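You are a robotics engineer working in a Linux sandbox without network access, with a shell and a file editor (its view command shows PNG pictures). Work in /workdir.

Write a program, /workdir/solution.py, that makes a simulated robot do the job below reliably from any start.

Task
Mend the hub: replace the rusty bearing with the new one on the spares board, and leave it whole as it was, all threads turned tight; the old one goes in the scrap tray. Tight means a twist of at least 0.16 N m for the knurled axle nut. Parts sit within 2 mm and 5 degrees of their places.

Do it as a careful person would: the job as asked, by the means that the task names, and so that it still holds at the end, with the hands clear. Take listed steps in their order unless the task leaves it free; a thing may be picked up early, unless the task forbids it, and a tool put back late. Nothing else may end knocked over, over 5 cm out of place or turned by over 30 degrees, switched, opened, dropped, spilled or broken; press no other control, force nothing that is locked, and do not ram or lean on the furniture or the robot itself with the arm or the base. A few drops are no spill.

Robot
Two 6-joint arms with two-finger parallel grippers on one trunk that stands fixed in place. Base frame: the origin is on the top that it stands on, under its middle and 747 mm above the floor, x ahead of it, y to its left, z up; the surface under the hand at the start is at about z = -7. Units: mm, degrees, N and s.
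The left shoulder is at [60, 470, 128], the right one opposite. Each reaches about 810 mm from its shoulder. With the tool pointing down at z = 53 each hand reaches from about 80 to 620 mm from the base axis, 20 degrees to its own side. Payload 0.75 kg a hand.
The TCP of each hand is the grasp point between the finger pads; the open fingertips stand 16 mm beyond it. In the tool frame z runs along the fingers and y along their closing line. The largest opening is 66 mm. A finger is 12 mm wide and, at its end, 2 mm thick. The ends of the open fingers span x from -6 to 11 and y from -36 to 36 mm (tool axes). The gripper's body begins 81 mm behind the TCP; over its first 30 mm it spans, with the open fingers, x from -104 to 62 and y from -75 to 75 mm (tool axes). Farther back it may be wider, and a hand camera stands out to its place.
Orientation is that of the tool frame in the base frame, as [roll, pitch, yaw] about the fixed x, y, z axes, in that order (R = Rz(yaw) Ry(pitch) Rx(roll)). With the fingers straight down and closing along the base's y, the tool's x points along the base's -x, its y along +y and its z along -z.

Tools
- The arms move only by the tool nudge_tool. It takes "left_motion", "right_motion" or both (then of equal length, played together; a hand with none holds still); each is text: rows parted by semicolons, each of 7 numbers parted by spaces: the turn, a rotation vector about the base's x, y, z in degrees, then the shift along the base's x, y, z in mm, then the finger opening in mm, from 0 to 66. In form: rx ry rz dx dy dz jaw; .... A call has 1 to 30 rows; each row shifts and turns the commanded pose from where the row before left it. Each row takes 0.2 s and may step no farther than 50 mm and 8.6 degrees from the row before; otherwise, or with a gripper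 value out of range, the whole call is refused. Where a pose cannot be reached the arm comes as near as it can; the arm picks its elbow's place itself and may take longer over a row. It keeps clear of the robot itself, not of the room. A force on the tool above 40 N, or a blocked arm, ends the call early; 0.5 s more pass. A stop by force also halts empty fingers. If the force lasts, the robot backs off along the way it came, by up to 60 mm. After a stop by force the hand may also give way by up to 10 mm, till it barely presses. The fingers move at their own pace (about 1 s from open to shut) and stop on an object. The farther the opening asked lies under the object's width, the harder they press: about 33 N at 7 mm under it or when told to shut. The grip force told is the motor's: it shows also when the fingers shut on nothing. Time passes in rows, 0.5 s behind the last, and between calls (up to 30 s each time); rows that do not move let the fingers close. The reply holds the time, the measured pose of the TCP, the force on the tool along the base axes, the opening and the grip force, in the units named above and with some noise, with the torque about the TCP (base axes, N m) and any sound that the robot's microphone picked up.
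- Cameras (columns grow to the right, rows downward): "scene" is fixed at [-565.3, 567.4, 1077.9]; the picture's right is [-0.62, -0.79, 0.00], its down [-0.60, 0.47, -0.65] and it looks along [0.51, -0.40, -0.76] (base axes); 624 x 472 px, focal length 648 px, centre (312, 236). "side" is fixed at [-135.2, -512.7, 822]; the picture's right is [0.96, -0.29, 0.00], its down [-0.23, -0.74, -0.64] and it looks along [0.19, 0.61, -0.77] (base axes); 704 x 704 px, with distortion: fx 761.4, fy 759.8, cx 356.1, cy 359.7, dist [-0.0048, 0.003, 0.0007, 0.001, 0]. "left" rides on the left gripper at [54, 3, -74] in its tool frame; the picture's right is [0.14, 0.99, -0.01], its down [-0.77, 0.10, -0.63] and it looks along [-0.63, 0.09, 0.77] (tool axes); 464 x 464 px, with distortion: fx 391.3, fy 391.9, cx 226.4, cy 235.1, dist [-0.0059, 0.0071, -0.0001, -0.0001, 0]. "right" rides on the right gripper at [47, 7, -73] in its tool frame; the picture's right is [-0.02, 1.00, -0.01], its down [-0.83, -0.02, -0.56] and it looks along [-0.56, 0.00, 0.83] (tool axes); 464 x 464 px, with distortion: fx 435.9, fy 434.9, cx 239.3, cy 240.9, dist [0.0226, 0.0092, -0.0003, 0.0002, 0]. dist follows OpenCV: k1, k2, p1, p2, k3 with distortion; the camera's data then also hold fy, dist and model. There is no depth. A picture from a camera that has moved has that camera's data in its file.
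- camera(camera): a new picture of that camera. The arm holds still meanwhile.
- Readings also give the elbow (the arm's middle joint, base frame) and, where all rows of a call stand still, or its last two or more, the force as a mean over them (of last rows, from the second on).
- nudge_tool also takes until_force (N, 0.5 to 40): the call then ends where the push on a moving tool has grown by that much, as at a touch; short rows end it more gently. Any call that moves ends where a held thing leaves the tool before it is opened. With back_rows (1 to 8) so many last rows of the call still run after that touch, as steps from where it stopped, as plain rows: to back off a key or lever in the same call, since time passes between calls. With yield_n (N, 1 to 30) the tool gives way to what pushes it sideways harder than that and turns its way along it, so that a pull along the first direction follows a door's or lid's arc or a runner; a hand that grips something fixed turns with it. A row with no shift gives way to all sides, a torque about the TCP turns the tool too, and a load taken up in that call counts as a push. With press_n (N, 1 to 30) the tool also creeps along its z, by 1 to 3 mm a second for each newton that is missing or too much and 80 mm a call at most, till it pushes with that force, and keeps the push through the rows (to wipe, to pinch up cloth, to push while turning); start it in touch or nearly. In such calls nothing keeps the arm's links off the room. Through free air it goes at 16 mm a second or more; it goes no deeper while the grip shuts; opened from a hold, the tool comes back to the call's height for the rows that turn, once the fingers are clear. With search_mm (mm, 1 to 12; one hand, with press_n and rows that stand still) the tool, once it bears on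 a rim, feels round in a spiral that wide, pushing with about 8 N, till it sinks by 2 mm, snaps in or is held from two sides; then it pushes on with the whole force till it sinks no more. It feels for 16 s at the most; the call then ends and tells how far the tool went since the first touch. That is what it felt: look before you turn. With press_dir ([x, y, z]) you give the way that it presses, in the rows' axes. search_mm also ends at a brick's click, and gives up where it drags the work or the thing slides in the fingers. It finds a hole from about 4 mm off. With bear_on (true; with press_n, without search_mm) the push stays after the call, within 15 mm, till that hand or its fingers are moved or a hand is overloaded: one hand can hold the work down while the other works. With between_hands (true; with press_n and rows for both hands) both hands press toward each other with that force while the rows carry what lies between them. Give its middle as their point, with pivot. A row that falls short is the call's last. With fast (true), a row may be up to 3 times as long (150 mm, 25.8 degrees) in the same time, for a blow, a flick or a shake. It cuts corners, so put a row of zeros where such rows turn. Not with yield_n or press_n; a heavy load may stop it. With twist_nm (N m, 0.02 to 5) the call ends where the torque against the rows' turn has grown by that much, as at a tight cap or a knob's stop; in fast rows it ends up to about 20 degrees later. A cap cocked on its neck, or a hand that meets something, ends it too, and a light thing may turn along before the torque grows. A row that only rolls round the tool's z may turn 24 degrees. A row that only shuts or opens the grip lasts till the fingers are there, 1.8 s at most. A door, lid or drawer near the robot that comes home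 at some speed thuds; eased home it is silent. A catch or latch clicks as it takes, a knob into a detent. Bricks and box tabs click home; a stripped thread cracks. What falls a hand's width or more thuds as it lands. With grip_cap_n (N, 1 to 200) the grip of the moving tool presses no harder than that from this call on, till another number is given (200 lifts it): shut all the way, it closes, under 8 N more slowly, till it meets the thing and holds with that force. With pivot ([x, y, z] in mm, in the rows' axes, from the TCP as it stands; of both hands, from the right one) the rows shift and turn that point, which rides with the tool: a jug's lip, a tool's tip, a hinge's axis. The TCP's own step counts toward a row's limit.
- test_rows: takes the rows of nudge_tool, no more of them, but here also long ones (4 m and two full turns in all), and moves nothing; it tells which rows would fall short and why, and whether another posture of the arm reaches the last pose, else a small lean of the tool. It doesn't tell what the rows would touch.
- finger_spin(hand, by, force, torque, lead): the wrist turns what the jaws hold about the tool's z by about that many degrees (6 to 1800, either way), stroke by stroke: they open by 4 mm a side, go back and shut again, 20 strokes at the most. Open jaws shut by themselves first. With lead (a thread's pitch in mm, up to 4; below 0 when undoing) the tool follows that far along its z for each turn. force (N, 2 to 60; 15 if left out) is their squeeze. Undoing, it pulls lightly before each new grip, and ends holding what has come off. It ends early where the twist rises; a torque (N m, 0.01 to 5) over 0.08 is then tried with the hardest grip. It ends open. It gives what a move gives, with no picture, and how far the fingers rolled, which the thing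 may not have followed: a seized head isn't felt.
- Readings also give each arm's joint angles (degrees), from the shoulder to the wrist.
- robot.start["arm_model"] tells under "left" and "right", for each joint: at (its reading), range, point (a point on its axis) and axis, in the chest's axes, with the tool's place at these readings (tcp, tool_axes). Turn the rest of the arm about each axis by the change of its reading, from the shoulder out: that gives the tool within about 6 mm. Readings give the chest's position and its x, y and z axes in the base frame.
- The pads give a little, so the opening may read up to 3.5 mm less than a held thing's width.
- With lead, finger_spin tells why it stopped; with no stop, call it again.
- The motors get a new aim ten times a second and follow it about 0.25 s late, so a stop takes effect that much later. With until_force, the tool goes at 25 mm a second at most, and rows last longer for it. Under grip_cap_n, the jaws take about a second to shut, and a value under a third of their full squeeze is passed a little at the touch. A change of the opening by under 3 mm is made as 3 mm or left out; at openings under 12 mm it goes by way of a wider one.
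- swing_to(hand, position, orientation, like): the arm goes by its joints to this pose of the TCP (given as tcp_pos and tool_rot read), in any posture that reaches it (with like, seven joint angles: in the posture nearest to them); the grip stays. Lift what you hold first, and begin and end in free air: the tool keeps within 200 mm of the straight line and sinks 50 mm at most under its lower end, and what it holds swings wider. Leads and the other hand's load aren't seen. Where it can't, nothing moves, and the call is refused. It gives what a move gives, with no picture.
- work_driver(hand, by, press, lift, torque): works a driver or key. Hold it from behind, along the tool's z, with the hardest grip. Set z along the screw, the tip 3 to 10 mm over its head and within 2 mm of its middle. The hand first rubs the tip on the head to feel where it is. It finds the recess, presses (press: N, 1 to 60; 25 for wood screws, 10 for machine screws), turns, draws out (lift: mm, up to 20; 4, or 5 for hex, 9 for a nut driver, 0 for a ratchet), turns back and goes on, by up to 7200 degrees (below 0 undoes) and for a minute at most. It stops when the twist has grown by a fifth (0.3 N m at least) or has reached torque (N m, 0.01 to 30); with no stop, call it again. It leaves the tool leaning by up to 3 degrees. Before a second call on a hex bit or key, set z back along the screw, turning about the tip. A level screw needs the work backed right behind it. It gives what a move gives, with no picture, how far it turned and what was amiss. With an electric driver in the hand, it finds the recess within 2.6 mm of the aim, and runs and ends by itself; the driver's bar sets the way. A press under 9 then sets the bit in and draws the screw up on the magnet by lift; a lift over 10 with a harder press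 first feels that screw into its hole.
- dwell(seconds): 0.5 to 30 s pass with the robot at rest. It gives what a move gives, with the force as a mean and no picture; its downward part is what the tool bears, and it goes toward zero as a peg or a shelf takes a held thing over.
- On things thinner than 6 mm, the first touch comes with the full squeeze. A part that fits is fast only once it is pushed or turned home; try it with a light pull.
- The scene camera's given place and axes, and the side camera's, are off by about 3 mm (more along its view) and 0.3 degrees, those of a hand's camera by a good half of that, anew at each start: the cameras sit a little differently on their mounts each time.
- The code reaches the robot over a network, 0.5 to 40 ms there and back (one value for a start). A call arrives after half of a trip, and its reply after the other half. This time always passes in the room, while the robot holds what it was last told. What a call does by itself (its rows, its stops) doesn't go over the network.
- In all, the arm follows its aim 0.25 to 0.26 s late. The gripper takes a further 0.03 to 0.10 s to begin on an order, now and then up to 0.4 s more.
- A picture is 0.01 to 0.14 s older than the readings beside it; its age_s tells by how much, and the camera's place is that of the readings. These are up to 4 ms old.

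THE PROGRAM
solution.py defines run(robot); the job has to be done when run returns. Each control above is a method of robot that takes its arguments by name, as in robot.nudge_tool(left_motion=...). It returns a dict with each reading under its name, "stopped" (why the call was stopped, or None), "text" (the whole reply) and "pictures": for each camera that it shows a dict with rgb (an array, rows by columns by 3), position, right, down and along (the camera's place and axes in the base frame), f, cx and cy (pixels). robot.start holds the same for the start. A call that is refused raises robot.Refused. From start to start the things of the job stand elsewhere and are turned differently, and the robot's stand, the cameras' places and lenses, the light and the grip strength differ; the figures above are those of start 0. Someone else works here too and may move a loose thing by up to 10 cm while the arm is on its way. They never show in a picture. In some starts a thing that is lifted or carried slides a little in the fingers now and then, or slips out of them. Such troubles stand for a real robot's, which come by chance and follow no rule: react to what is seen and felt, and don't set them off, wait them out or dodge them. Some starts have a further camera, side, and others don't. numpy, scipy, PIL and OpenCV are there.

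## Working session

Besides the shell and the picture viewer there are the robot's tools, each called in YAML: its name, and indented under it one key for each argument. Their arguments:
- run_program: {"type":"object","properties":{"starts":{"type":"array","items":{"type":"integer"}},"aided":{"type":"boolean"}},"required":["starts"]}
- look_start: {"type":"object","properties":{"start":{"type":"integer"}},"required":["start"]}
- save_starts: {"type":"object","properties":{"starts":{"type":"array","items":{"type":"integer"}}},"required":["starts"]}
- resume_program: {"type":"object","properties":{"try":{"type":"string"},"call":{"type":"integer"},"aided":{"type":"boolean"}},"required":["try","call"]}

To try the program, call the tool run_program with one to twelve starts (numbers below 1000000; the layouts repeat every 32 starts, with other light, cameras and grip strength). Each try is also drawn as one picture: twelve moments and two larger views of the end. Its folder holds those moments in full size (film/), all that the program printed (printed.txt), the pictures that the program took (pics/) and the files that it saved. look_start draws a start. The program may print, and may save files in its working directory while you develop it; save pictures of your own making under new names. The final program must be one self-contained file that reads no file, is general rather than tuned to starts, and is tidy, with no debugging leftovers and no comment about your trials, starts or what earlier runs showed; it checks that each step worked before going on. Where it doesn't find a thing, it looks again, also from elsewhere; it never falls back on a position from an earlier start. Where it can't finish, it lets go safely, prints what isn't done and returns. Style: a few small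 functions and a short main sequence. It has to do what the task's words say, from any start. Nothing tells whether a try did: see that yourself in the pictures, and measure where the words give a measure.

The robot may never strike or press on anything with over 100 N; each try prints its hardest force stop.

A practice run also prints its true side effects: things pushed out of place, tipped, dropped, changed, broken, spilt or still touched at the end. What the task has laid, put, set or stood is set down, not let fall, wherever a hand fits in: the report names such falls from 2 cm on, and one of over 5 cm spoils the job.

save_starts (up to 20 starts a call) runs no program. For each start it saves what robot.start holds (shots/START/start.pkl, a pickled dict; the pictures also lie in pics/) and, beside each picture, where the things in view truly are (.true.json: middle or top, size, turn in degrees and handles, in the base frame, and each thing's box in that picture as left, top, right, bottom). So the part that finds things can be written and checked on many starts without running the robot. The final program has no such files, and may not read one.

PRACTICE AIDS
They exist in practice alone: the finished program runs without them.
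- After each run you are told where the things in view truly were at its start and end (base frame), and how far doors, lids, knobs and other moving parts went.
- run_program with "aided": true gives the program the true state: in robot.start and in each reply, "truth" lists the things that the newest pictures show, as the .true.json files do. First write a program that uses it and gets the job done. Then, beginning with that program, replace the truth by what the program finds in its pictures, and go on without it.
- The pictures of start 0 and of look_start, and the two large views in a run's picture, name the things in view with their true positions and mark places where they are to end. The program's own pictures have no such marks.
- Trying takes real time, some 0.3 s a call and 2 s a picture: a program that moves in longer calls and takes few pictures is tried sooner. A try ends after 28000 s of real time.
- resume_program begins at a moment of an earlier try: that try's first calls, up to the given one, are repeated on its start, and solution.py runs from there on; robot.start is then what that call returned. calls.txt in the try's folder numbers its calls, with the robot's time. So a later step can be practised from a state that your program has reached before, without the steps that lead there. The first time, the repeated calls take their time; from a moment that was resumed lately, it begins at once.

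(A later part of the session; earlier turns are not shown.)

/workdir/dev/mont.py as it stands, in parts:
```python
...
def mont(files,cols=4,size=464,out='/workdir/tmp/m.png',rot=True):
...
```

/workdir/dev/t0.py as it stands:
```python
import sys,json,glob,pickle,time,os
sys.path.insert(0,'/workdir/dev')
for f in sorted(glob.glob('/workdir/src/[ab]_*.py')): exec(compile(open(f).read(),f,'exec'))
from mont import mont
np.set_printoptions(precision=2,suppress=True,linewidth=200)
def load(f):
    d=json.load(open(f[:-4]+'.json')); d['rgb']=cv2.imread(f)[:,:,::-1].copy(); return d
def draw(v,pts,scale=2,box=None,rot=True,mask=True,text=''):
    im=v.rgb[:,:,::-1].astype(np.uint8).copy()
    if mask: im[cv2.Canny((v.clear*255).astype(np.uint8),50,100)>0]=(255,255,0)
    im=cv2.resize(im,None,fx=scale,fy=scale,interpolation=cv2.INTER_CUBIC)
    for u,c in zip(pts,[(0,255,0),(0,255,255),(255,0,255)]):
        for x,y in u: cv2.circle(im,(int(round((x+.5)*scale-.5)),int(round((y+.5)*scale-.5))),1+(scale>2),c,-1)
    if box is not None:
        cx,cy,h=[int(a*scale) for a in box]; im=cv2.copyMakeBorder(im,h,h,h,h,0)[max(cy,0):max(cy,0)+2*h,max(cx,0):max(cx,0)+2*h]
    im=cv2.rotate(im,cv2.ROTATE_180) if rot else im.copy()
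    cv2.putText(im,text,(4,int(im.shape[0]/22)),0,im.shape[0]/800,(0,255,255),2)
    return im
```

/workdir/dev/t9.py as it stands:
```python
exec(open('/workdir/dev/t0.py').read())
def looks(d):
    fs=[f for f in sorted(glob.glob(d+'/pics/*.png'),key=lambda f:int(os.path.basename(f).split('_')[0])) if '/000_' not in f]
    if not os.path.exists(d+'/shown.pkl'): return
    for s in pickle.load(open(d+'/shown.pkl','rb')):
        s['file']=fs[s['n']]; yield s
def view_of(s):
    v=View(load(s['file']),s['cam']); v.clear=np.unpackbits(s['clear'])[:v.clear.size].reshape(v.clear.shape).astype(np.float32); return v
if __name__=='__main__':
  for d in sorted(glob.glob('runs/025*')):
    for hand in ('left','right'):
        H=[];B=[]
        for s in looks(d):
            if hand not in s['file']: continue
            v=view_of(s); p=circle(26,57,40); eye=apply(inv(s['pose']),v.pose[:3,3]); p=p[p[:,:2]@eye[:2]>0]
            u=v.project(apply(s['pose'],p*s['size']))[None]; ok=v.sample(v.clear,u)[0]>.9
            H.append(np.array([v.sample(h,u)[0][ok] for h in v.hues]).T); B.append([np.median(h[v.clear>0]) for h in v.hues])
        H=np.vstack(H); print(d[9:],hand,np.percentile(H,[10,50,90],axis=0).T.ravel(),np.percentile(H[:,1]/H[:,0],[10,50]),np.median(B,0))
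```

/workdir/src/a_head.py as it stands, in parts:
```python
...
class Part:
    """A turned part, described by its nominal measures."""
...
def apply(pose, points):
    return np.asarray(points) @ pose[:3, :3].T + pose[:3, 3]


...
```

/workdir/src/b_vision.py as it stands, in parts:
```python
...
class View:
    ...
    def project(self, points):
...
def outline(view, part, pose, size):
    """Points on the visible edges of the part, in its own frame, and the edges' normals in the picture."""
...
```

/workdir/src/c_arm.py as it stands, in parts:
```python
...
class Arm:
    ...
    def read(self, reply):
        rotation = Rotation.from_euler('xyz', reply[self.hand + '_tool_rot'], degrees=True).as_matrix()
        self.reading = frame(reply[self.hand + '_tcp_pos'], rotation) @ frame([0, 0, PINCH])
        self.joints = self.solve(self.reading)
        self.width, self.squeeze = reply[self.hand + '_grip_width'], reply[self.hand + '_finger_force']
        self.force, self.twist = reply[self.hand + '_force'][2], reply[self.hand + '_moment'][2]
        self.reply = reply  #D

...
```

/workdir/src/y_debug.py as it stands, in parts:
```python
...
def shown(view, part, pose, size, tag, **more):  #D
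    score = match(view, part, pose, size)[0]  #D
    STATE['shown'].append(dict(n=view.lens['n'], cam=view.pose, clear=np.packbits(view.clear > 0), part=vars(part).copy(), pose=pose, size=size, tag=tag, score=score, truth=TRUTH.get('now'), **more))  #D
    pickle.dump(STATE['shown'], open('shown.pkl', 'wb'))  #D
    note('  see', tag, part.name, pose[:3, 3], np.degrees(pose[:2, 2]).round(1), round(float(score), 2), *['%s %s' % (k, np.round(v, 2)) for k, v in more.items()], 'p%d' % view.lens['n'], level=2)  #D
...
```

run_program:
  starts: [0,1]
  aided: true

```text
start 0: the program ran to its end; ended at 418 s after 313 calls; force stops 0; side effects: hub sleeve is still touched; picture: runs/029_start0/film.png
truly, at the start (base frame, mm): axle stand middle [124.0, -10.0, 66.0], turned -114.0 degrees; bearing middle [26.0, -232.0, 6.0], turned -92.0 degrees; hub shell middle [124.0, -10.0, 78.0], turned -114.0 degrees; bearing middle [124.0, -10.0, 110.0], turned -114.0 degrees; dust cap middle [124.0, -10.0, 122.0], turned -114.0 degrees; knurled axle nut middle [124.0, -10.0, 138.0], turned 176.0 degrees; scrap tray top [31.0, 247.0, -4.0], turned 138.0 degrees; hub leaflet middle [358.0, -44.0, 125.0], turned -74.0 degrees; orange t-shirt middle [358.0, 458.0, 25.0], its own corners (two of the hem, then the upper outer ends) [[348.0, 544.0, -6.0], [362.0, 466.0, -6.0], [257.0, 415.0, -6.0], [435.0, 511.0, -6.0]], the middle of its top edge [325.0, 370.0, -5.0], 21% lying open; scrap tray middle [31.0, 247.0, 3.0], turned -42.0 degrees; spares board middle [49.0, -253.0, -3.0], turned -74.0 degrees
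truly, at the end (base frame, mm): axle stand middle [118.0, -12.0, 66.0], turned -107.0 degrees; bearing middle [26.0, -232.0, 6.0], turned -92.0 degrees; spacer tube middle [45.0, -31.0, 126.0], turned -57.0 degrees; hub shell middle [142.0, -166.0, 24.0], turned -116.0 degrees; bearing middle [142.0, -166.0, 57.0], turned -116.0 degrees; dust cap middle [25.0, -114.0, -1.0], turned -114.0 degrees; knurled axle nut middle [209.0, -106.0, -2.0], turned 170.0 degrees; rusty bearing middle [118.0, -12.0, 45.0], turned -107.0 degrees; scrap tray top [31.0, 247.0, -4.0], turned 138.0 degrees; spares board middle [49.0, -253.0, -3.0], turned -74.0 degrees; orange t-shirt middle [358.0, 458.0, 25.0], its own corners (two of the hem, then the upper outer ends) [[348.0, 544.0, -6.0], [362.0, 466.0, -6.0], [257.0, 415.0, -6.0], [435.0, 511.0, -6.0]], the middle of its top edge [325.0, 370.0, -5.0], 21% lying open; scrap tray middle [31.0, 247.0, 3.0], turned -42.0 degrees; hub leaflet middle [358.0, -44.0, 125.0], turned -74.0 degrees

start 1: the program ran to its end; ended at 512 s after 350 calls; force stops 1, the hardest at 65 N; side effects: hub shell is still touched; rusty bearing is still touched; picture: runs/029_start1/film.png
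truly, at the start (base frame, mm): axle stand middle [188.0, 82.0, 68.0], turned -145.0 degrees; hub shell middle [188.0, 82.0, 79.0], turned -145.0 degrees; bearing middle [67.0, -260.0, 9.0], turned 52.0 degrees; dust cap middle [188.0, 82.0, 122.0], turned -145.0 degrees; knurled axle nut middle [188.0, 82.0, 136.0], turned 67.0 degrees; rusty bearing middle [188.0, 82.0, 111.0], turned -145.0 degrees; scrap tray top [180.0, 251.0, 0.0], turned 84.0 degrees; hub leaflet middle [397.0, -95.0, 129.0], turned -89.0 degrees; scrap tray middle [180.0, 251.0, 7.0], turned -96.0 degrees; orange t-shirt middle [525.0, 384.0, 29.0], its own corners (two of the hem, then the upper outer ends) [[532.0, 470.0, -2.0], [531.0, 391.0, -2.0], [417.0, 363.0, -3.0], [611.0, 421.0, -3.0]], the middle of its top edge [475.0, 304.0, -2.0], 21% lying open; spares board middle [37.0, -245.0, 1.0], turned -66.0 degrees
truly, at the end (base frame, mm): axle stand middle [188.0, 82.0, 68.0], turned -145.0 degrees; bearing middle [188.0, 82.0, 48.0], turned -144.0 degrees; spacer tube middle [188.0, 82.0, 79.0], turned -144.0 degrees; hub shell middle [21.0, 28.0, 168.0], turned -167.0 degrees; bearing middle [67.0, -260.0, 9.0], turned 52.0 degrees; dust cap middle [322.0, 173.0, 3.0], turned -121.0 degrees; knurled axle nut middle [62.0, 134.0, 2.0], turned 7.0 degrees; rusty bearing middle [19.0, 50.0, 192.0], turned -170.0 degrees; scrap tray top [180.0, 251.0, 0.0], turned 84.0 degrees; scrap tray middle [180.0, 251.0, 7.0], turned -96.0 degrees; spares board middle [37.0, -245.0, 1.0], turned -66.0 degrees; hub leaflet middle [421.0, -96.0, 129.0], turned -95.0 degrees
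```

```bash
cd /workdir && for d in runs/029*; do echo $d; cut -c1-260 $d/dbg.txt; done
```

```text
runs/029_start0
0/0 STEP survey [('axle st', 124, -10, 66, 0)]
8/10 STEP calibrate  [('axle st', 124, -10, 66, 0)]
20/37 size 0.9909630939018752 [array([0.99, 0.99, 0.99])]
20/37 STEP calibrate  [('axle st', 124, -10, 66, 0)]
33/68 STEP gauge_fingers [('axle st', 124, -10, 66, 0)]
52/98  gauge 1.0469014454404402 47.0
53/101 STEP unscrew [('axle st', 124, -10, 66, 0)]
132/205 STEP park axle nut [('axle st', 118, -12, 66, 0), ('knurled', 117, -11, 178, 1)]
151/229  set axle nut [ 210.73 -112.26    2.71]
154/234 STEP take_off dust cap [('axle st', 118, -12, 66, 0), ('dust ca', 118, -12, 122, 0)]
180/262 STEP park dust cap [('axle st', 118, -12, 66, 0), ('dust ca', 117, -11, 171, 0)]
199/284  set dust cap [  27.75 -119.3    -0.  ]
204/291 colours [np.float32(0.7869053), np.float32(0.0)]
204/291 STEP take_off hub shell [('axle st', 118, -12, 66, 0), ('hub she', 118, -12, 78, 0)]
243/336 STEP park hub shell [('axle st', 118, -12, 66, 0), ('hub she', 118, -12, 196, 0)]
262/358  set hub shell [ 144.81 -170.91    1.2 ]
265/363 STEP take_off spacer tube [('axle st', 118, -12, 66, 0)]
303/407 STEP park spacer tube [('axle st', 118, -12, 66, 0), ('spacer ', 118, -11, 185, 0)]
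303/407    travel right [-38.69 -91.48  94.92] [116.  27.  88. -28.  80. -67.] room -37 ends 18 22
304/410   ! right ["right hand out of reach, approached as far as the arm can: row 12 (row 12: the arm would meet the robot's body; short by 9.0 mm and 5.0 degrees)"] [ 41.93 -36.24 151.68] [-0.5, 19.7, 2.9]
306/412   ! right ["right hand out of reach, approached as far as the arm can: row 1 (row 1: the arm would meet the robot's body; short by 6.0 mm and 1.0 degrees)"] [ 41.58 -35.54 151.17] [-1.5, 13.6, 0.8]
307/412   ! right ["right hand out of reach, approached as far as the arm can: row 1 (row 1: the arm would meet the robot's body; short by 10.0 mm and 4.0 degrees)"] [ 41.58 -35.54 151.17] [-0.9, 14.5, 0.3]
308/414   ! right ["right hand out of reach, approached as far as the arm can: row 3 (row 3: the arm would meet the robot's body; short by 3.0 mm and 0.0 degrees)"] [ 41.58 -35.54 151.17] [0.4, 13.5, 0.2]
311/418 Traceback (most recent call last):
  File "solution.py", line 1212, in run
    try: mend(bench)
         ~~~~^^^^^^^
  File "solution.py", line 1201, in mend
    persist(bench, take_off, part); persist(bench, park, part)
                                    ~~~~~~~^^^^^^^^^^^^^^^^^^^
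  File "solution.py", line 1175, in persist
    return step(bench, *details)
  File "solution.py", line 920, in park
    set_down(bench, bench.worker, free_spot(bench, bench.worker, bench.worker, (0,)))
    ~~~~~~~~^^^^^^^^^^^^^^^^^^^^^^^^^^^^^^^^^^^^^^^^^^^^^^^^^^^^^^^^^^^^^^^^^^^^^^^^^
  File "solution.py", line 877, in set_down
    raise Trouble(f'the {part.name} does not come to rest where it should')
<run_path>.Trouble: the spacer tube does not come to rest where it should

313/418 END 542 [('axle st', 118, -12, 66, 0), ('bearing', 26, -232, 6, 0), ('spacer ', 45, -31, 126, 13), ('hub she', 142, -166, 24, 0), ('bearing', 142, -166, 57, 0), ('dust ca', 25, -114, -1, 0), ('knurled', 209, -106, -2, 0), ('rusty b', 118, -12, 45, 0)]
runs/029_start1
0/0 STEP survey [('axle st', 188, 82, 68, 0)]
8/10 STEP calibrate  [('axle st', 188, 82, 68, 0)]
20/36 size 0.9604105619383373 [array([0.97, 0.97, 0.97])]
20/36 STEP calibrate  [('axle st', 188, 82, 68, 0)]
33/60 STEP gauge_fingers [('axle st', 188, 82, 68, 0)]
54/92  gauge -0.6718255999621903 44.9
55/94 STEP unscrew [('axle st', 188, 82, 68, 0)]
150/217 STEP park axle nut [('axle st', 188, 82, 68, 0), ('knurled', 188, 81, 177, 1)]
173/245  set axle nut [ 64.11 132.15  -2.05]
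176/249 STEP take_off dust cap [('axle st', 188, 82, 68, 0), ('dust ca', 188, 82, 122, 0)]
202/277 STEP park dust cap [('axle st', 188, 82, 68, 0), ('dust ca', 187, 83, 172, 0)]
224/301  set dust cap [324.38 175.42  -1.11]
229/309 colours [np.float32(0.0), np.float32(0.09101516)]
229/309 STEP take_off rusty bearing  [('axle st', 188, 82, 68, 0), ('bearing', 67, -260, 9, 0), ('rusty b', 188, 82, 111, 0)]
259/341 STEP scrap rusty bearing [('axle st', 188, 82, 68, 0), ('bearing', 67, -260, 9, 0), ('rusty b', 187, 83, 169, 0)]
306/427    travel left [-80.84 281.72 197.56] [-138.   -5.  102.   13.   91. -125.] room -16 ends 32 35
307/429   ! left ['left hand out of reach, approached as far as the arm can: row 9 (row 9: joint 5 at its end (1 is at the shoulder); short by 6.0 mm and 0.0 degrees)'] [173.82 477.65 340.3 ] [-3.1, -1.7, -8.9]
308/430   ! left ['left hand out of reach, approached as far as the arm can: row 1 (row 1: joint 5 at its end (1 is at the shoulder); short by 13.0 mm and 2.0 degrees)'] [165.7  477.52 338.43] [3.1, 2.3, 5.9]
310/431   ! left ['left hand out of reach, approached as far as the arm can: row 1 (row 1: joint 5 at its end (1 is at the shoulder); short by 7.0 mm and 1.0 degrees)'] [165.6  476.87 338.21] [2.6, 2.1, 4.5]
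348/512   ! left ['stopped in row 5 (left hand): the force on the tool passed its limit at 65 N (the readings are from after the stop); the commanded pose is now the measured one'] [ 21.1   50.91 197.99] [3.2, 3.0, 3.2]
348/512 Traceback (most recent call last):
  File "solution.py", line 1212, in run
    try: mend(bench)
         ~~~~^^^^^^^
  File "solution.py", line 1203, in mend
    persist(bench, scrap, rusty)
    ~~~~~~~^^^^^^^^^^^^^^^^^^^^^
  File "solution.py", line 1175, in persist
    return step(bench, *details)
  File "solution.py", line 933, in scrap
    place = find_tray(bench, arm)
  File "solution.py", line 710, in find_tray
    view = look(bench, arm, place, 215, swing)
  File "solution.py", line 612, in look
    bench.travel(arm, pose)
    ~~~~~~~~~~~~^^^^^^^^^^^
  File "solution.py", line 585, in travel
    raise Trouble(f'the {arm.hand} arm was stopped on its way')
<run_path>.Trouble: the left arm was stopped on its way

350/512 END 708 [('axle st', 188, 82, 68, 0), ('bearing', 188, 82, 48, 0), ('spacer ', 188, 82, 79, 0), ('hub she', 21, 27, 168, 42), ('bearing', 67, -260, 9, 0), ('dust ca', 322, 173, 3, 0), ('knurled', 62, 134, 2, 0), ('rusty b', 20, 49, 193, 42)]
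```

```bash
cd /workdir && cat > dev/ov.py <<'EOF'
# usage: ov.py RUNGLOB filter-expr [cols size]
__name__='x'; exec(open('/workdir/dev/t9.py').read())
ims=[]; full=os.environ.get('FULL')
for d in sorted(glob.glob('/workdir/runs/'+sys.argv[1])):
    for s in looks(d):
        if not eval(sys.argv[2],dict(s,name=s['part']['name'],np=np)): continue
        v=view_of(s); part=Part(**s['part']); pts,_=outline(v,part,s['pose'],s['size']); u=v.project(apply(s['pose'],pts))
        c=np.clip((u.min(0)+u.max(0))/2,0,463); h=min(232,max((u.max(0)-u.min(0)).max()*.62,40))
        if full: c,h=(232,232),232
        ims.append(draw(v,[u],max(1,int(300/h)),(*c,h),text='%s p%d %s %.2f'%(d.split('start')[1],s['n'],s['tag'],s['score'])))
print(len(ims)); mont(ims[:int(os.environ.get('N',36))],int(sys.argv[3]) if len(sys.argv)>3 else 5,int(sys.argv[4]) if len(sys.argv)>4 else 280,rot=False)
EOF
awk -F/ '$1>=33 && $1<=155' runs/029_start0/all.txt | cut -c1-230; python3 dev/ov.py '029*' 'tag in ("hand",) or (tag=="axle" and n%3==0) or (tag=="hub" and n>36)' 6 260
```

```text
33/68   see cal hub shell [125.34 -14.93  53.28] [-0.8 -0.1] 0.62 p15
33/68  adjust [ 0.01 -0.02 -0.01  1.28  2.02 -2.43] [ 4.29 -7.01 11.3 ] [ 3.75 -0.52 -0.44] 0.991 [ 0.7  0.   0.4 -0.2  0.3 -0.9  0.9  0.6 -0.2 -0.2 -0.3  0.6 -0.3 -0.7  0.9 -1.   0.2  0.3]
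33/68   see cal hub shell [125.81 -15.06  53.14] [-0.5 -0.2] 0.65 p10
33/68   see cal hub shell [125.36 -14.91  54.06] [-0.2  0.1] 0.63 p11
33/68   see cal hub shell [125.78 -14.82  53.71] [-0.6 -0.1] 0.68 p12
33/68   see cal hub shell [126.45 -15.19  53.02] [-1.2  0.2] 0.68 p13
33/68   see cal hub shell [126.36 -15.66  52.65] [-0.9  0.5] 0.65 p14
33/68   see cal hub shell [125.39 -15.05  53.34] [-0.7 -0. ] 0.63 p15
33/68  adjust [ 0.01  0.04 -0.08  1.28  2.07 -2.37] [ 4.31 -6.96 11.43] [ 3.75 -0.47 -0.44] 0.991 [ 0.7 -0.   0.4 -0.3  0.4 -0.8  1.   0.5 -0.2 -0.2 -0.3  0.7 -0.3 -0.6  0.8 -0.9  0.2  0.2]
33/68 STEP gauge_fingers [('axle st', 124, -10, 66, 0)]
33/68    travel left [329.9 410.  318. ] [-11.  -3.  77.  -1. 104.   3.] room 34 ends 53 24
34/75    travel right [117.68 -38.65 190.1 ] [81. 28. 63. -1. 93.  3.] room 34 ends 34 24
36/81   see hub hub shell [125.47 -14.94  53.36] [-0.4  0.1] 0.62 p16
45/92    creep 1 25.4/4 16.7/5 10.8/5 5.8/4 4.1/4 3.3/5 1.0/0 -0.7/0 aim 3.0 [ 0.3  -1.23]
52/98    creep 1 13.2/0 12.3/1 11.9/4 11.9/3 9.5/4 9.3/4 9.0/7 aim 11.0 [0.41 0.58]
52/98  gauge 1.0469014454404402 47.0
53/101 STEP unscrew [('axle st', 124, -10, 66, 0)]
53/101    travel right [117.53 -38.26 190.23] [81. 28. 62. -1. 93.  3.] room 32 ends 32 4
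55/103   see hub hub shell [125.65 -14.86  53.65] [-0.4  0.1] 0.62 p17
58/107   see hub hub shell [125.69 -15.08  53.82] [-0.5  0.2] 0.58 p18
58/107   see axle axle nut [124.86 -14.63 140.87] [ 0. -0.] 0.64 lift 5.11 p18
68/117    creep 1 23.5/5 17.4/5 14.0/4 12.6/5 8.0/4 5.1/6 3.8/5 2.4/5 1.4/5 0.2/5 aim 1.6 [-0.6   0.02]
70/120  nut 5.1 [124.89 -14.71] [-0.15  0.03  4.63] 24.3 27.9 [('axle st', 124, -10, 66, 0), ('knurled', 124, -10, 138, 0)]
76/130   see hub hub shell [125.6  -15.04  53.76] [-0.5 -0.1] 0.55 p19
76/130   see axle axle nut [124.77 -15.18 141.12] [-0. -0.] 0.6 lift 5.36 p19
81/135    creep 1 6.1/3 1.5/3 1.5/1 1.5/2 -0.3/4 aim 0.2 [-0.18  0.06]
83/137  nut 5.4 [124.8  -15.24] [ 0.12 -0.31  6.26] 24.6 26.5 [('axle st', 124, -10, 66, 0), ('knurled', 124, -10, 139, 0)]
89/148   see hub hub shell [121.88 -16.08  53.63] [-0.4 -0.1] 0.63 p20
89/148   see axle axle nut [121.12 -16.25 142.66] [-0.  0.] 0.64 lift 6.89 p20
92/151    creep 1 2.7/2 0.4/3 0.3/1 aim 2.9 [-0.29 -0.27]
94/154  nut 6.9 [121.18 -16.32] [-0.57 -0.18  6.2 ] 24.6 26.8 [('axle st', 121, -11, 66, 0), ('knurled', 121, -11, 141, 0)]
98/161    creep -1 4.0/10 3.8/14 aim 0.2 [-0.11 -0.32]
98/161  pull left 3.8
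103/167   see hub hub shell [120.39 -16.3   53.97] [-0.4 -0.1] 0.62 p21
103/167   see axle axle nut [119.67 -16.39 144.55] [-0.  0.] 0.54 lift 8.78 p21
107/171    creep 1 3.4/2 2.3/3 0.5/1 -0.6/-1 aim 2.4 [-0.46 -0.54]
109/174  nut 8.8 [119.69 -16.44] [-0.25 -0.33  5.33] 25.0 27.8 [('axle st', 119, -11, 66, 0), ('knurled', 119, -11, 142, 0)]
114/182    creep -1 4.0/8 4.0/10 3.5/18 aim -0.7 [-1.26 -1.4 ]
114/182  pull left 3.5
119/189   see hub hub shell [119.22 -16.67  54.17] [-0.5 -0.2] 0.61 p22
119/189   see axle axle nut [118.38 -16.98 146.48] [-0.  0.] 0.6 lift 10.72 p22
122/192    creep 1 2.3/3 1.4/2 -0.2/2 aim 2.7 [ 0.61 -0.09]
124/193  nut 10.7 [118.41 -17.03] [0.1  0.15 5.87] 25.0 28.7 [('axle st', 118, -12, 66, 0), ('knurled', 118, -12, 144, 0)]
130/202    creep -1 4.0/3 4.1/6 1.3/6 -0.4/6 aim -0.6 [-0.11 -0.05]
130/202  pull left -0.4
132/205 STEP park axle nut [('axle st', 118, -12, 66, 0), ('knurled', 117, -11, 178, 1)]
132/205    travel right [ 212.17 -111.95   55.87] [66. 27. 92. -1. 66.  3.] room 18 ends 16 33
135/213   see hand axle nut [ 213.76 -111.79   46.83] [-0.3  0.2] 0.63 scores [0.63 0.6  0.61 0.39 0.54 0.27] slid [-0.09 -0.32 -0.55 -0.01 -0.31  0.  ] free [ 0.6  -0.22 -1.51 -0.13  0.61 -0.01] p23
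144/223    creep 1 11.8/5 7.9/5 5.3/4 3.1/5 2.6/4 1.7/5 0.4/4 -0.4/5 aim 1.6 [-0.26  0.15]
151/229    creep 1 18.9/5 17.4/4 16.3/5 15.9/4 14.7/5 14.7/7 14.7/11 aim 14.6 [-1.26 -0.25]
151/229  set axle nut [ 210.73 -112.26    2.71]
154/234 STEP take_off dust cap [('axle st', 118, -12, 66, 0), ('dust ca', 118, -12, 122, 0)]
154/234    travel right [111.48 -40.56 190.23] [82. 28. 63. -1. 93.  3.] room 26 ends 42 13
15
```

View /workdir/tmp/m.png

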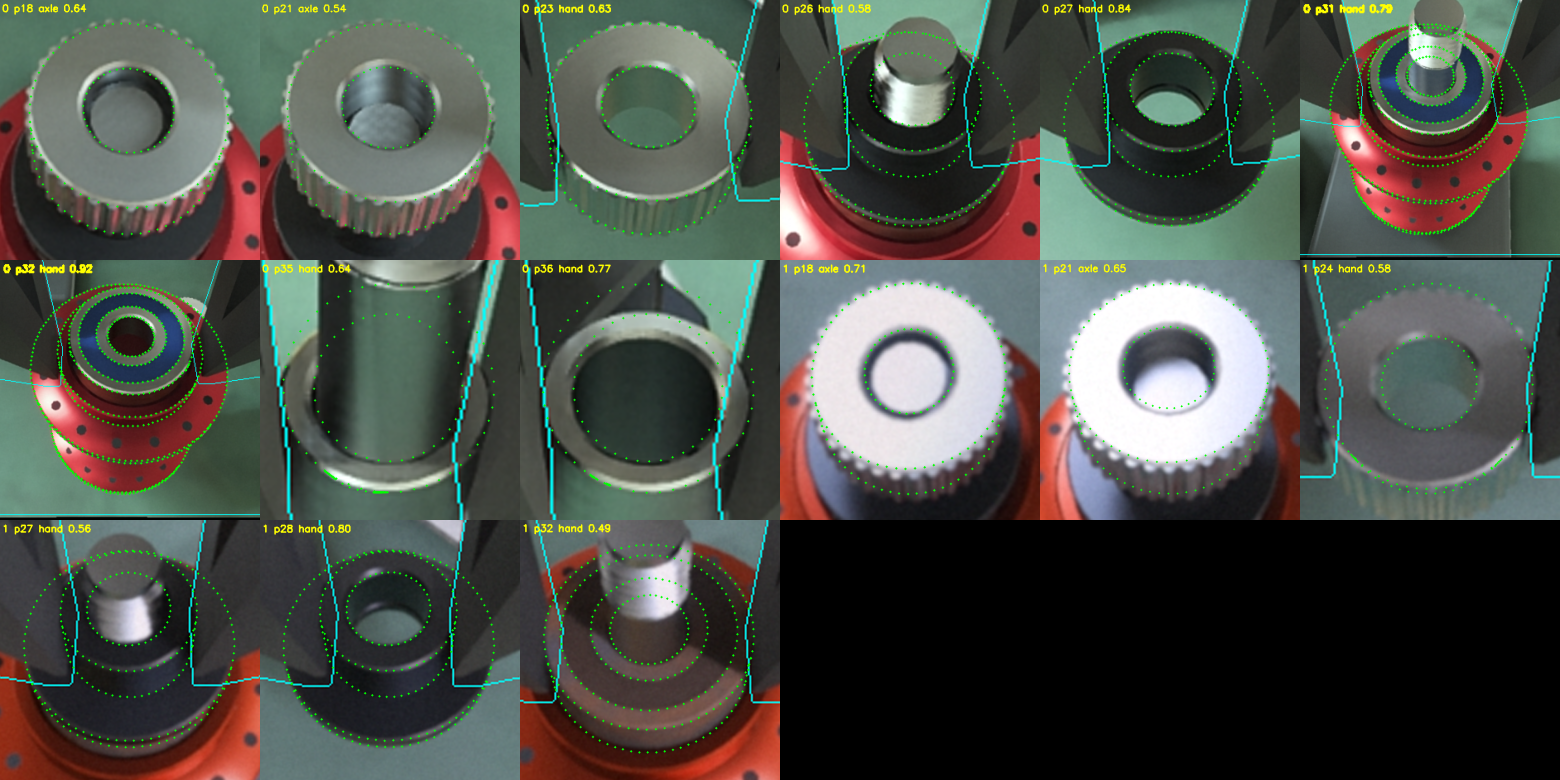

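```bash
cd /workdir && awk -F/ '$1>=204 && $1<=303' runs/029_start0/all.txt | grep -v travel | cut -c1-200; echo;  awk -F/ '$1>=55 && $1<=262' runs/029_start1/all.txt | grep -E 'nut [0-9]|creep -1|tray|see hand' | cut -c1-220; grep adjust runs/029_start1/all.txt | sed -n '7p;14p'; python3 - <<'EOF'
import pickle
print([(s['n'],t['centre'][0]) for s in pickle.load(open('/workdir/runs/029_start1/shown.pkl','rb')) for t in s['truth'] if 'leaf' in t['name']])
EOF
```

```text
204/291   see hub hub shell [118.87 -16.78  53.57] [-0.3  0.3] 0.69 p28
204/291 colours [np.float32(0.7869053), np.float32(0.0)]
204/291 STEP take_off hub shell [('axle st', 118, -12, 66, 0), ('hub she', 118, -12, 78, 0)]
206/293   see hub hub shell [118.86 -16.78  53.57] [-0.3  0.3] 0.69 p29
208/294   see hub hub shell [118.91 -16.72  53.7 ] [-0.3  0.3] 0.71 p30
218/306    creep 1 32.3/5 21.9/4 15.7/7 9.8/6 6.9/6 4.5/5 2.7/4 2.3/5 -0.4/4 aim 3.6 [-0.48 -0.36]
220/309  grasp hub shell 38.1 30.1 [ 0.73  0.19 61.96]
221/309   see hand hub shell [118.44 -16.78  53.88] [-0.   0.5] 0.79 scores [0.79 0.73 0.41 0.44 0.46 0.31] slid [ 0.4  -0.22 -0.48  0.08  0.41 -0.  ] free [ 0.41 -0.23 -0.53  0.09  0.4  -0.  ] p31
242/335    creep -1 97.0/8 92.4/9 88.2/10 81.8/9 76.0/9 69.3/7 63.3/9 58.0/9 51.4/7 43.6/9 36.8/9 29.5/8 22.1/8 20.4/7 12.8/8 9.6/7 9.4/5 6.5/9 4.7/9 3.1/8 0.0/8 aim -6.3 [0.6  0.53]
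243/336 STEP park hub shell [('axle st', 118, -12, 66, 0), ('hub she', 118, -12, 196, 0)]
245/341   see hand hub shell [ 145.72 -171.93   45.73] [-0.2  0.5] 0.92 scores [0.92 0.86 0.68 0.5  0.61 0.37] slid [-0.09  0.04  0.1  -0.09 -0.05  0.  ] free [-0.11  0.04  0.11 -0.1  -0.06  0.  ] p32
254/351    creep 1 11.9/4 7.6/4 5.5/3 3.9/4 2.1/4 1.7/3 0.4/3 -0.8/4 aim 1.5 [-0.64 -0.06]
262/358    creep 1 17.5/5 17.0/4 16.0/3 15.0/4 14.4/4 13.2/5 13.2/8 13.2/9 aim 13.5 [0.71 0.73]
262/358  set hub shell [ 144.81 -170.91    1.2 ]
265/363 STEP take_off spacer tube [('axle st', 118, -12, 66, 0)]
267/366   see hub axle [118.79 -16.85   0.25] [-0.2  0.1] 0.66 p33
269/367   see hub axle [118.82 -16.71   0.32] [-0.2 -0.1] 0.65 p34
280/381    creep 1 42.2/5 33.0/3 23.4/5 15.6/5 10.4/4 7.7/5 5.2/6 2.5/5 1.1/5 -0.5/4 aim 2.9 [-0.57 -0.56]
282/383  grasp spacer tube 16.0 32.6 [ 0.42 -0.15 45.9 ]
283/383   see hand spacer tube [124.77   8.16  65.88] [ -6.4 -25.7] 0.64 scores [0.51 0.43 0.32 0.26 0.58 0.14] slid [-25.65  -3.22  -8.51   3.4  -27.15  -0.87] free [-0.05 -0.38 -1.1   0.33 -0.07 -0.
302/406    creep -1 84.2/8 77.4/8 70.8/7 65.5/7 60.2/8 52.8/8 47.4/6 41.7/6 34.2/5 29.2/6 22.7/7 16.7/7 9.9/7 7.4/6 6.1/6 3.8/7 2.0/7 2.0/6 -2.2/6 aim -3.1 [0.34 0.02]
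303/407 STEP park spacer tube [('axle st', 118, -12, 66, 0), ('spacer ', 118, -11, 185, 0)]

73/114  nut 2.1 [189.61  84.51] [1.83 0.21 5.97] 24.4 31.1 [('axle st', 188, 82, 68, 0), ('knurled', 188, 82, 136, 0)]
85/131  nut 3.2 [188.91  84.85] [0.68 0.64 6.47] 23.8 28.3 [('axle st', 188, 82, 68, 0), ('knurled', 188, 82, 137, 0)]
98/148  nut 4.3 [188.82  84.65] [0.1  0.67 5.5 ] 23.8 26.6 [('axle st', 188, 82, 68, 0), ('knurled', 188, 82, 139, 0)]
110/164  nut 6.2 [189.13  84.71] [-0.88  0.39  5.54] 24.1 27.4 [('axle st', 188, 82, 68, 0), ('knurled', 188, 82, 140, 0)]
114/171    creep -1 4.0/4 3.8/13 aim 0.6 [-0.22  0.42]
126/184  nut 7.5 [189.26  84.71] [0.29 0.4  5.24] 24.4 28.4 [('axle st', 188, 82, 68, 0), ('knurled', 188, 82, 142, 0)]
131/192    creep -1 3.9/11 3.9/11 3.9/12 aim -0.7 [-0.1  0.1]
141/205  nut 9.2 [188.6   84.77] [1.04 0.74 5.16] 24.6 30.8 [('axle st', 188, 82, 68, 0), ('knurled', 188, 82, 143, 0)]
148/214    creep -1 3.3/4 2.3/7 1.4/5 1.3/7 0.2/6 aim -2.2 [-0.13 -0.05]
153/225   see hand axle nut [ 63.7  125.76  42.8 ] [-1.5 19.2] 0.58 scores [0.49 0.43 0.52 0.32 0.52 0.26] slid [ -5.57  -0.19   4.07  -1.43 -19.74   0.21] free [ 1.79 -0.6  -2.54  1.15 -1.4   0.  ] p24
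192/266   see hand dust cap [189.67  84.85 119.16] [-0.3 -0. ] 0.56 scores [0.56 0.52 0.38 0.45 0.34 0.41] slid [-0.05 -1.15  0.04 -0.26 -0.23 -0.  ] free [ 0.06 -1.01 -0.89 -1.   -1.51 -0.  ] p27
201/276    creep -1 26.2/7 20.7/7 14.6/9 9.8/6 7.1/8 3.1/6 0.9/6 1.1/6 0.1/5 aim -2.8 [-0.93  0.03]
204/281   see hand dust cap [323.32 172.47  48.58] [-0.1  0.3] 0.8 scores [0.8  0.74 0.55 0.57 0.51 0.57] slid [-0.37  0.08  0.52 -0.01  0.04 -0.  ] free [-0.6   0.12  1.04 -0.24 -0.33  0.  ] p28
247/327   see hand rusty bearing [190.34  84.48 109.11] [-0.4  0. ] 0.49 scores [0.49 0.42 0.42 0.34 0.42 0.22] slid [-0.49  0.09  0.44 -0.33 -0.18  0.  ] free [-1.11  0.2   1.17 -0.81 -1.53  0.  ] p32
258/340    creep -1 35.4/9 32.3/9 25.4/10 20.0/9 14.7/10 9.1/8 5.4/8 3.2/8 0.6/8 0.6/6 0.4/10 aim -3.8 [-0.9  -0.02]
261/346   tray [165. 255.   0.] 22.360679774997898
20/36  adjust [ 0.01  0.14 -0.1  -0.47  1.34 -0.04] [7.11 3.71 1.83] [-0.43  1.55  0.05] 0.9604 [ 0.6 -0.3 -0.6  0.  -0.4 -0.  -0.  -0.4 -0.6 -0.1  0.6 -0.  -0.3 -0.6  0.8 -0.3  1.2  0.5]
33/60  adjust [-0.01  0.05 -0.12  2.8  -0.92 -1.36] [ 7.48 -1.29  3.82] [-0.26  0.22 -0.18] 0.9604 [ 0.4  0.5  0.4  0.8 -0.3  0.  -0.2 -0.2  0.2 -0.1  0.2 -0.5 -0.1 -0.4 -0.1 -0.8  0.2  0.1]
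[(4, 397.0), (5, 397.0), (6, 397.0), (7, 397.0), (8, 397.0), (9, 397.0), (4, 397.0), (5, 397.0), (6, 397.0), (7, 397.0), (8, 397.0), (9, 397.0), (10, 397.0), (11, 397.0), (12, 397.0), (13, 397.0), (14, 397.0), (15, 397.0), (10, 397.0), (11, 397.0), (12, 397.0), (13, 397.0), (14, 397.0), (15, 397.0), (16, 397.0), (17, 397.0), (18, 397.0), (18, 397.0), (19, 397.0), (19, 397.0), (20, 397.0), (20, 397.0), (21, 397.0), (21, 397.0), (22, 397.0), (22, 397.0), (23, 397.0), (23, 397.0), (24, 397.0), (25, 397.0), (26, 397.0), (27, 397.0), (28, 404.0), (29, 421.0), (30, 421.0), (31, 421.0), (32, 421.0)]
```

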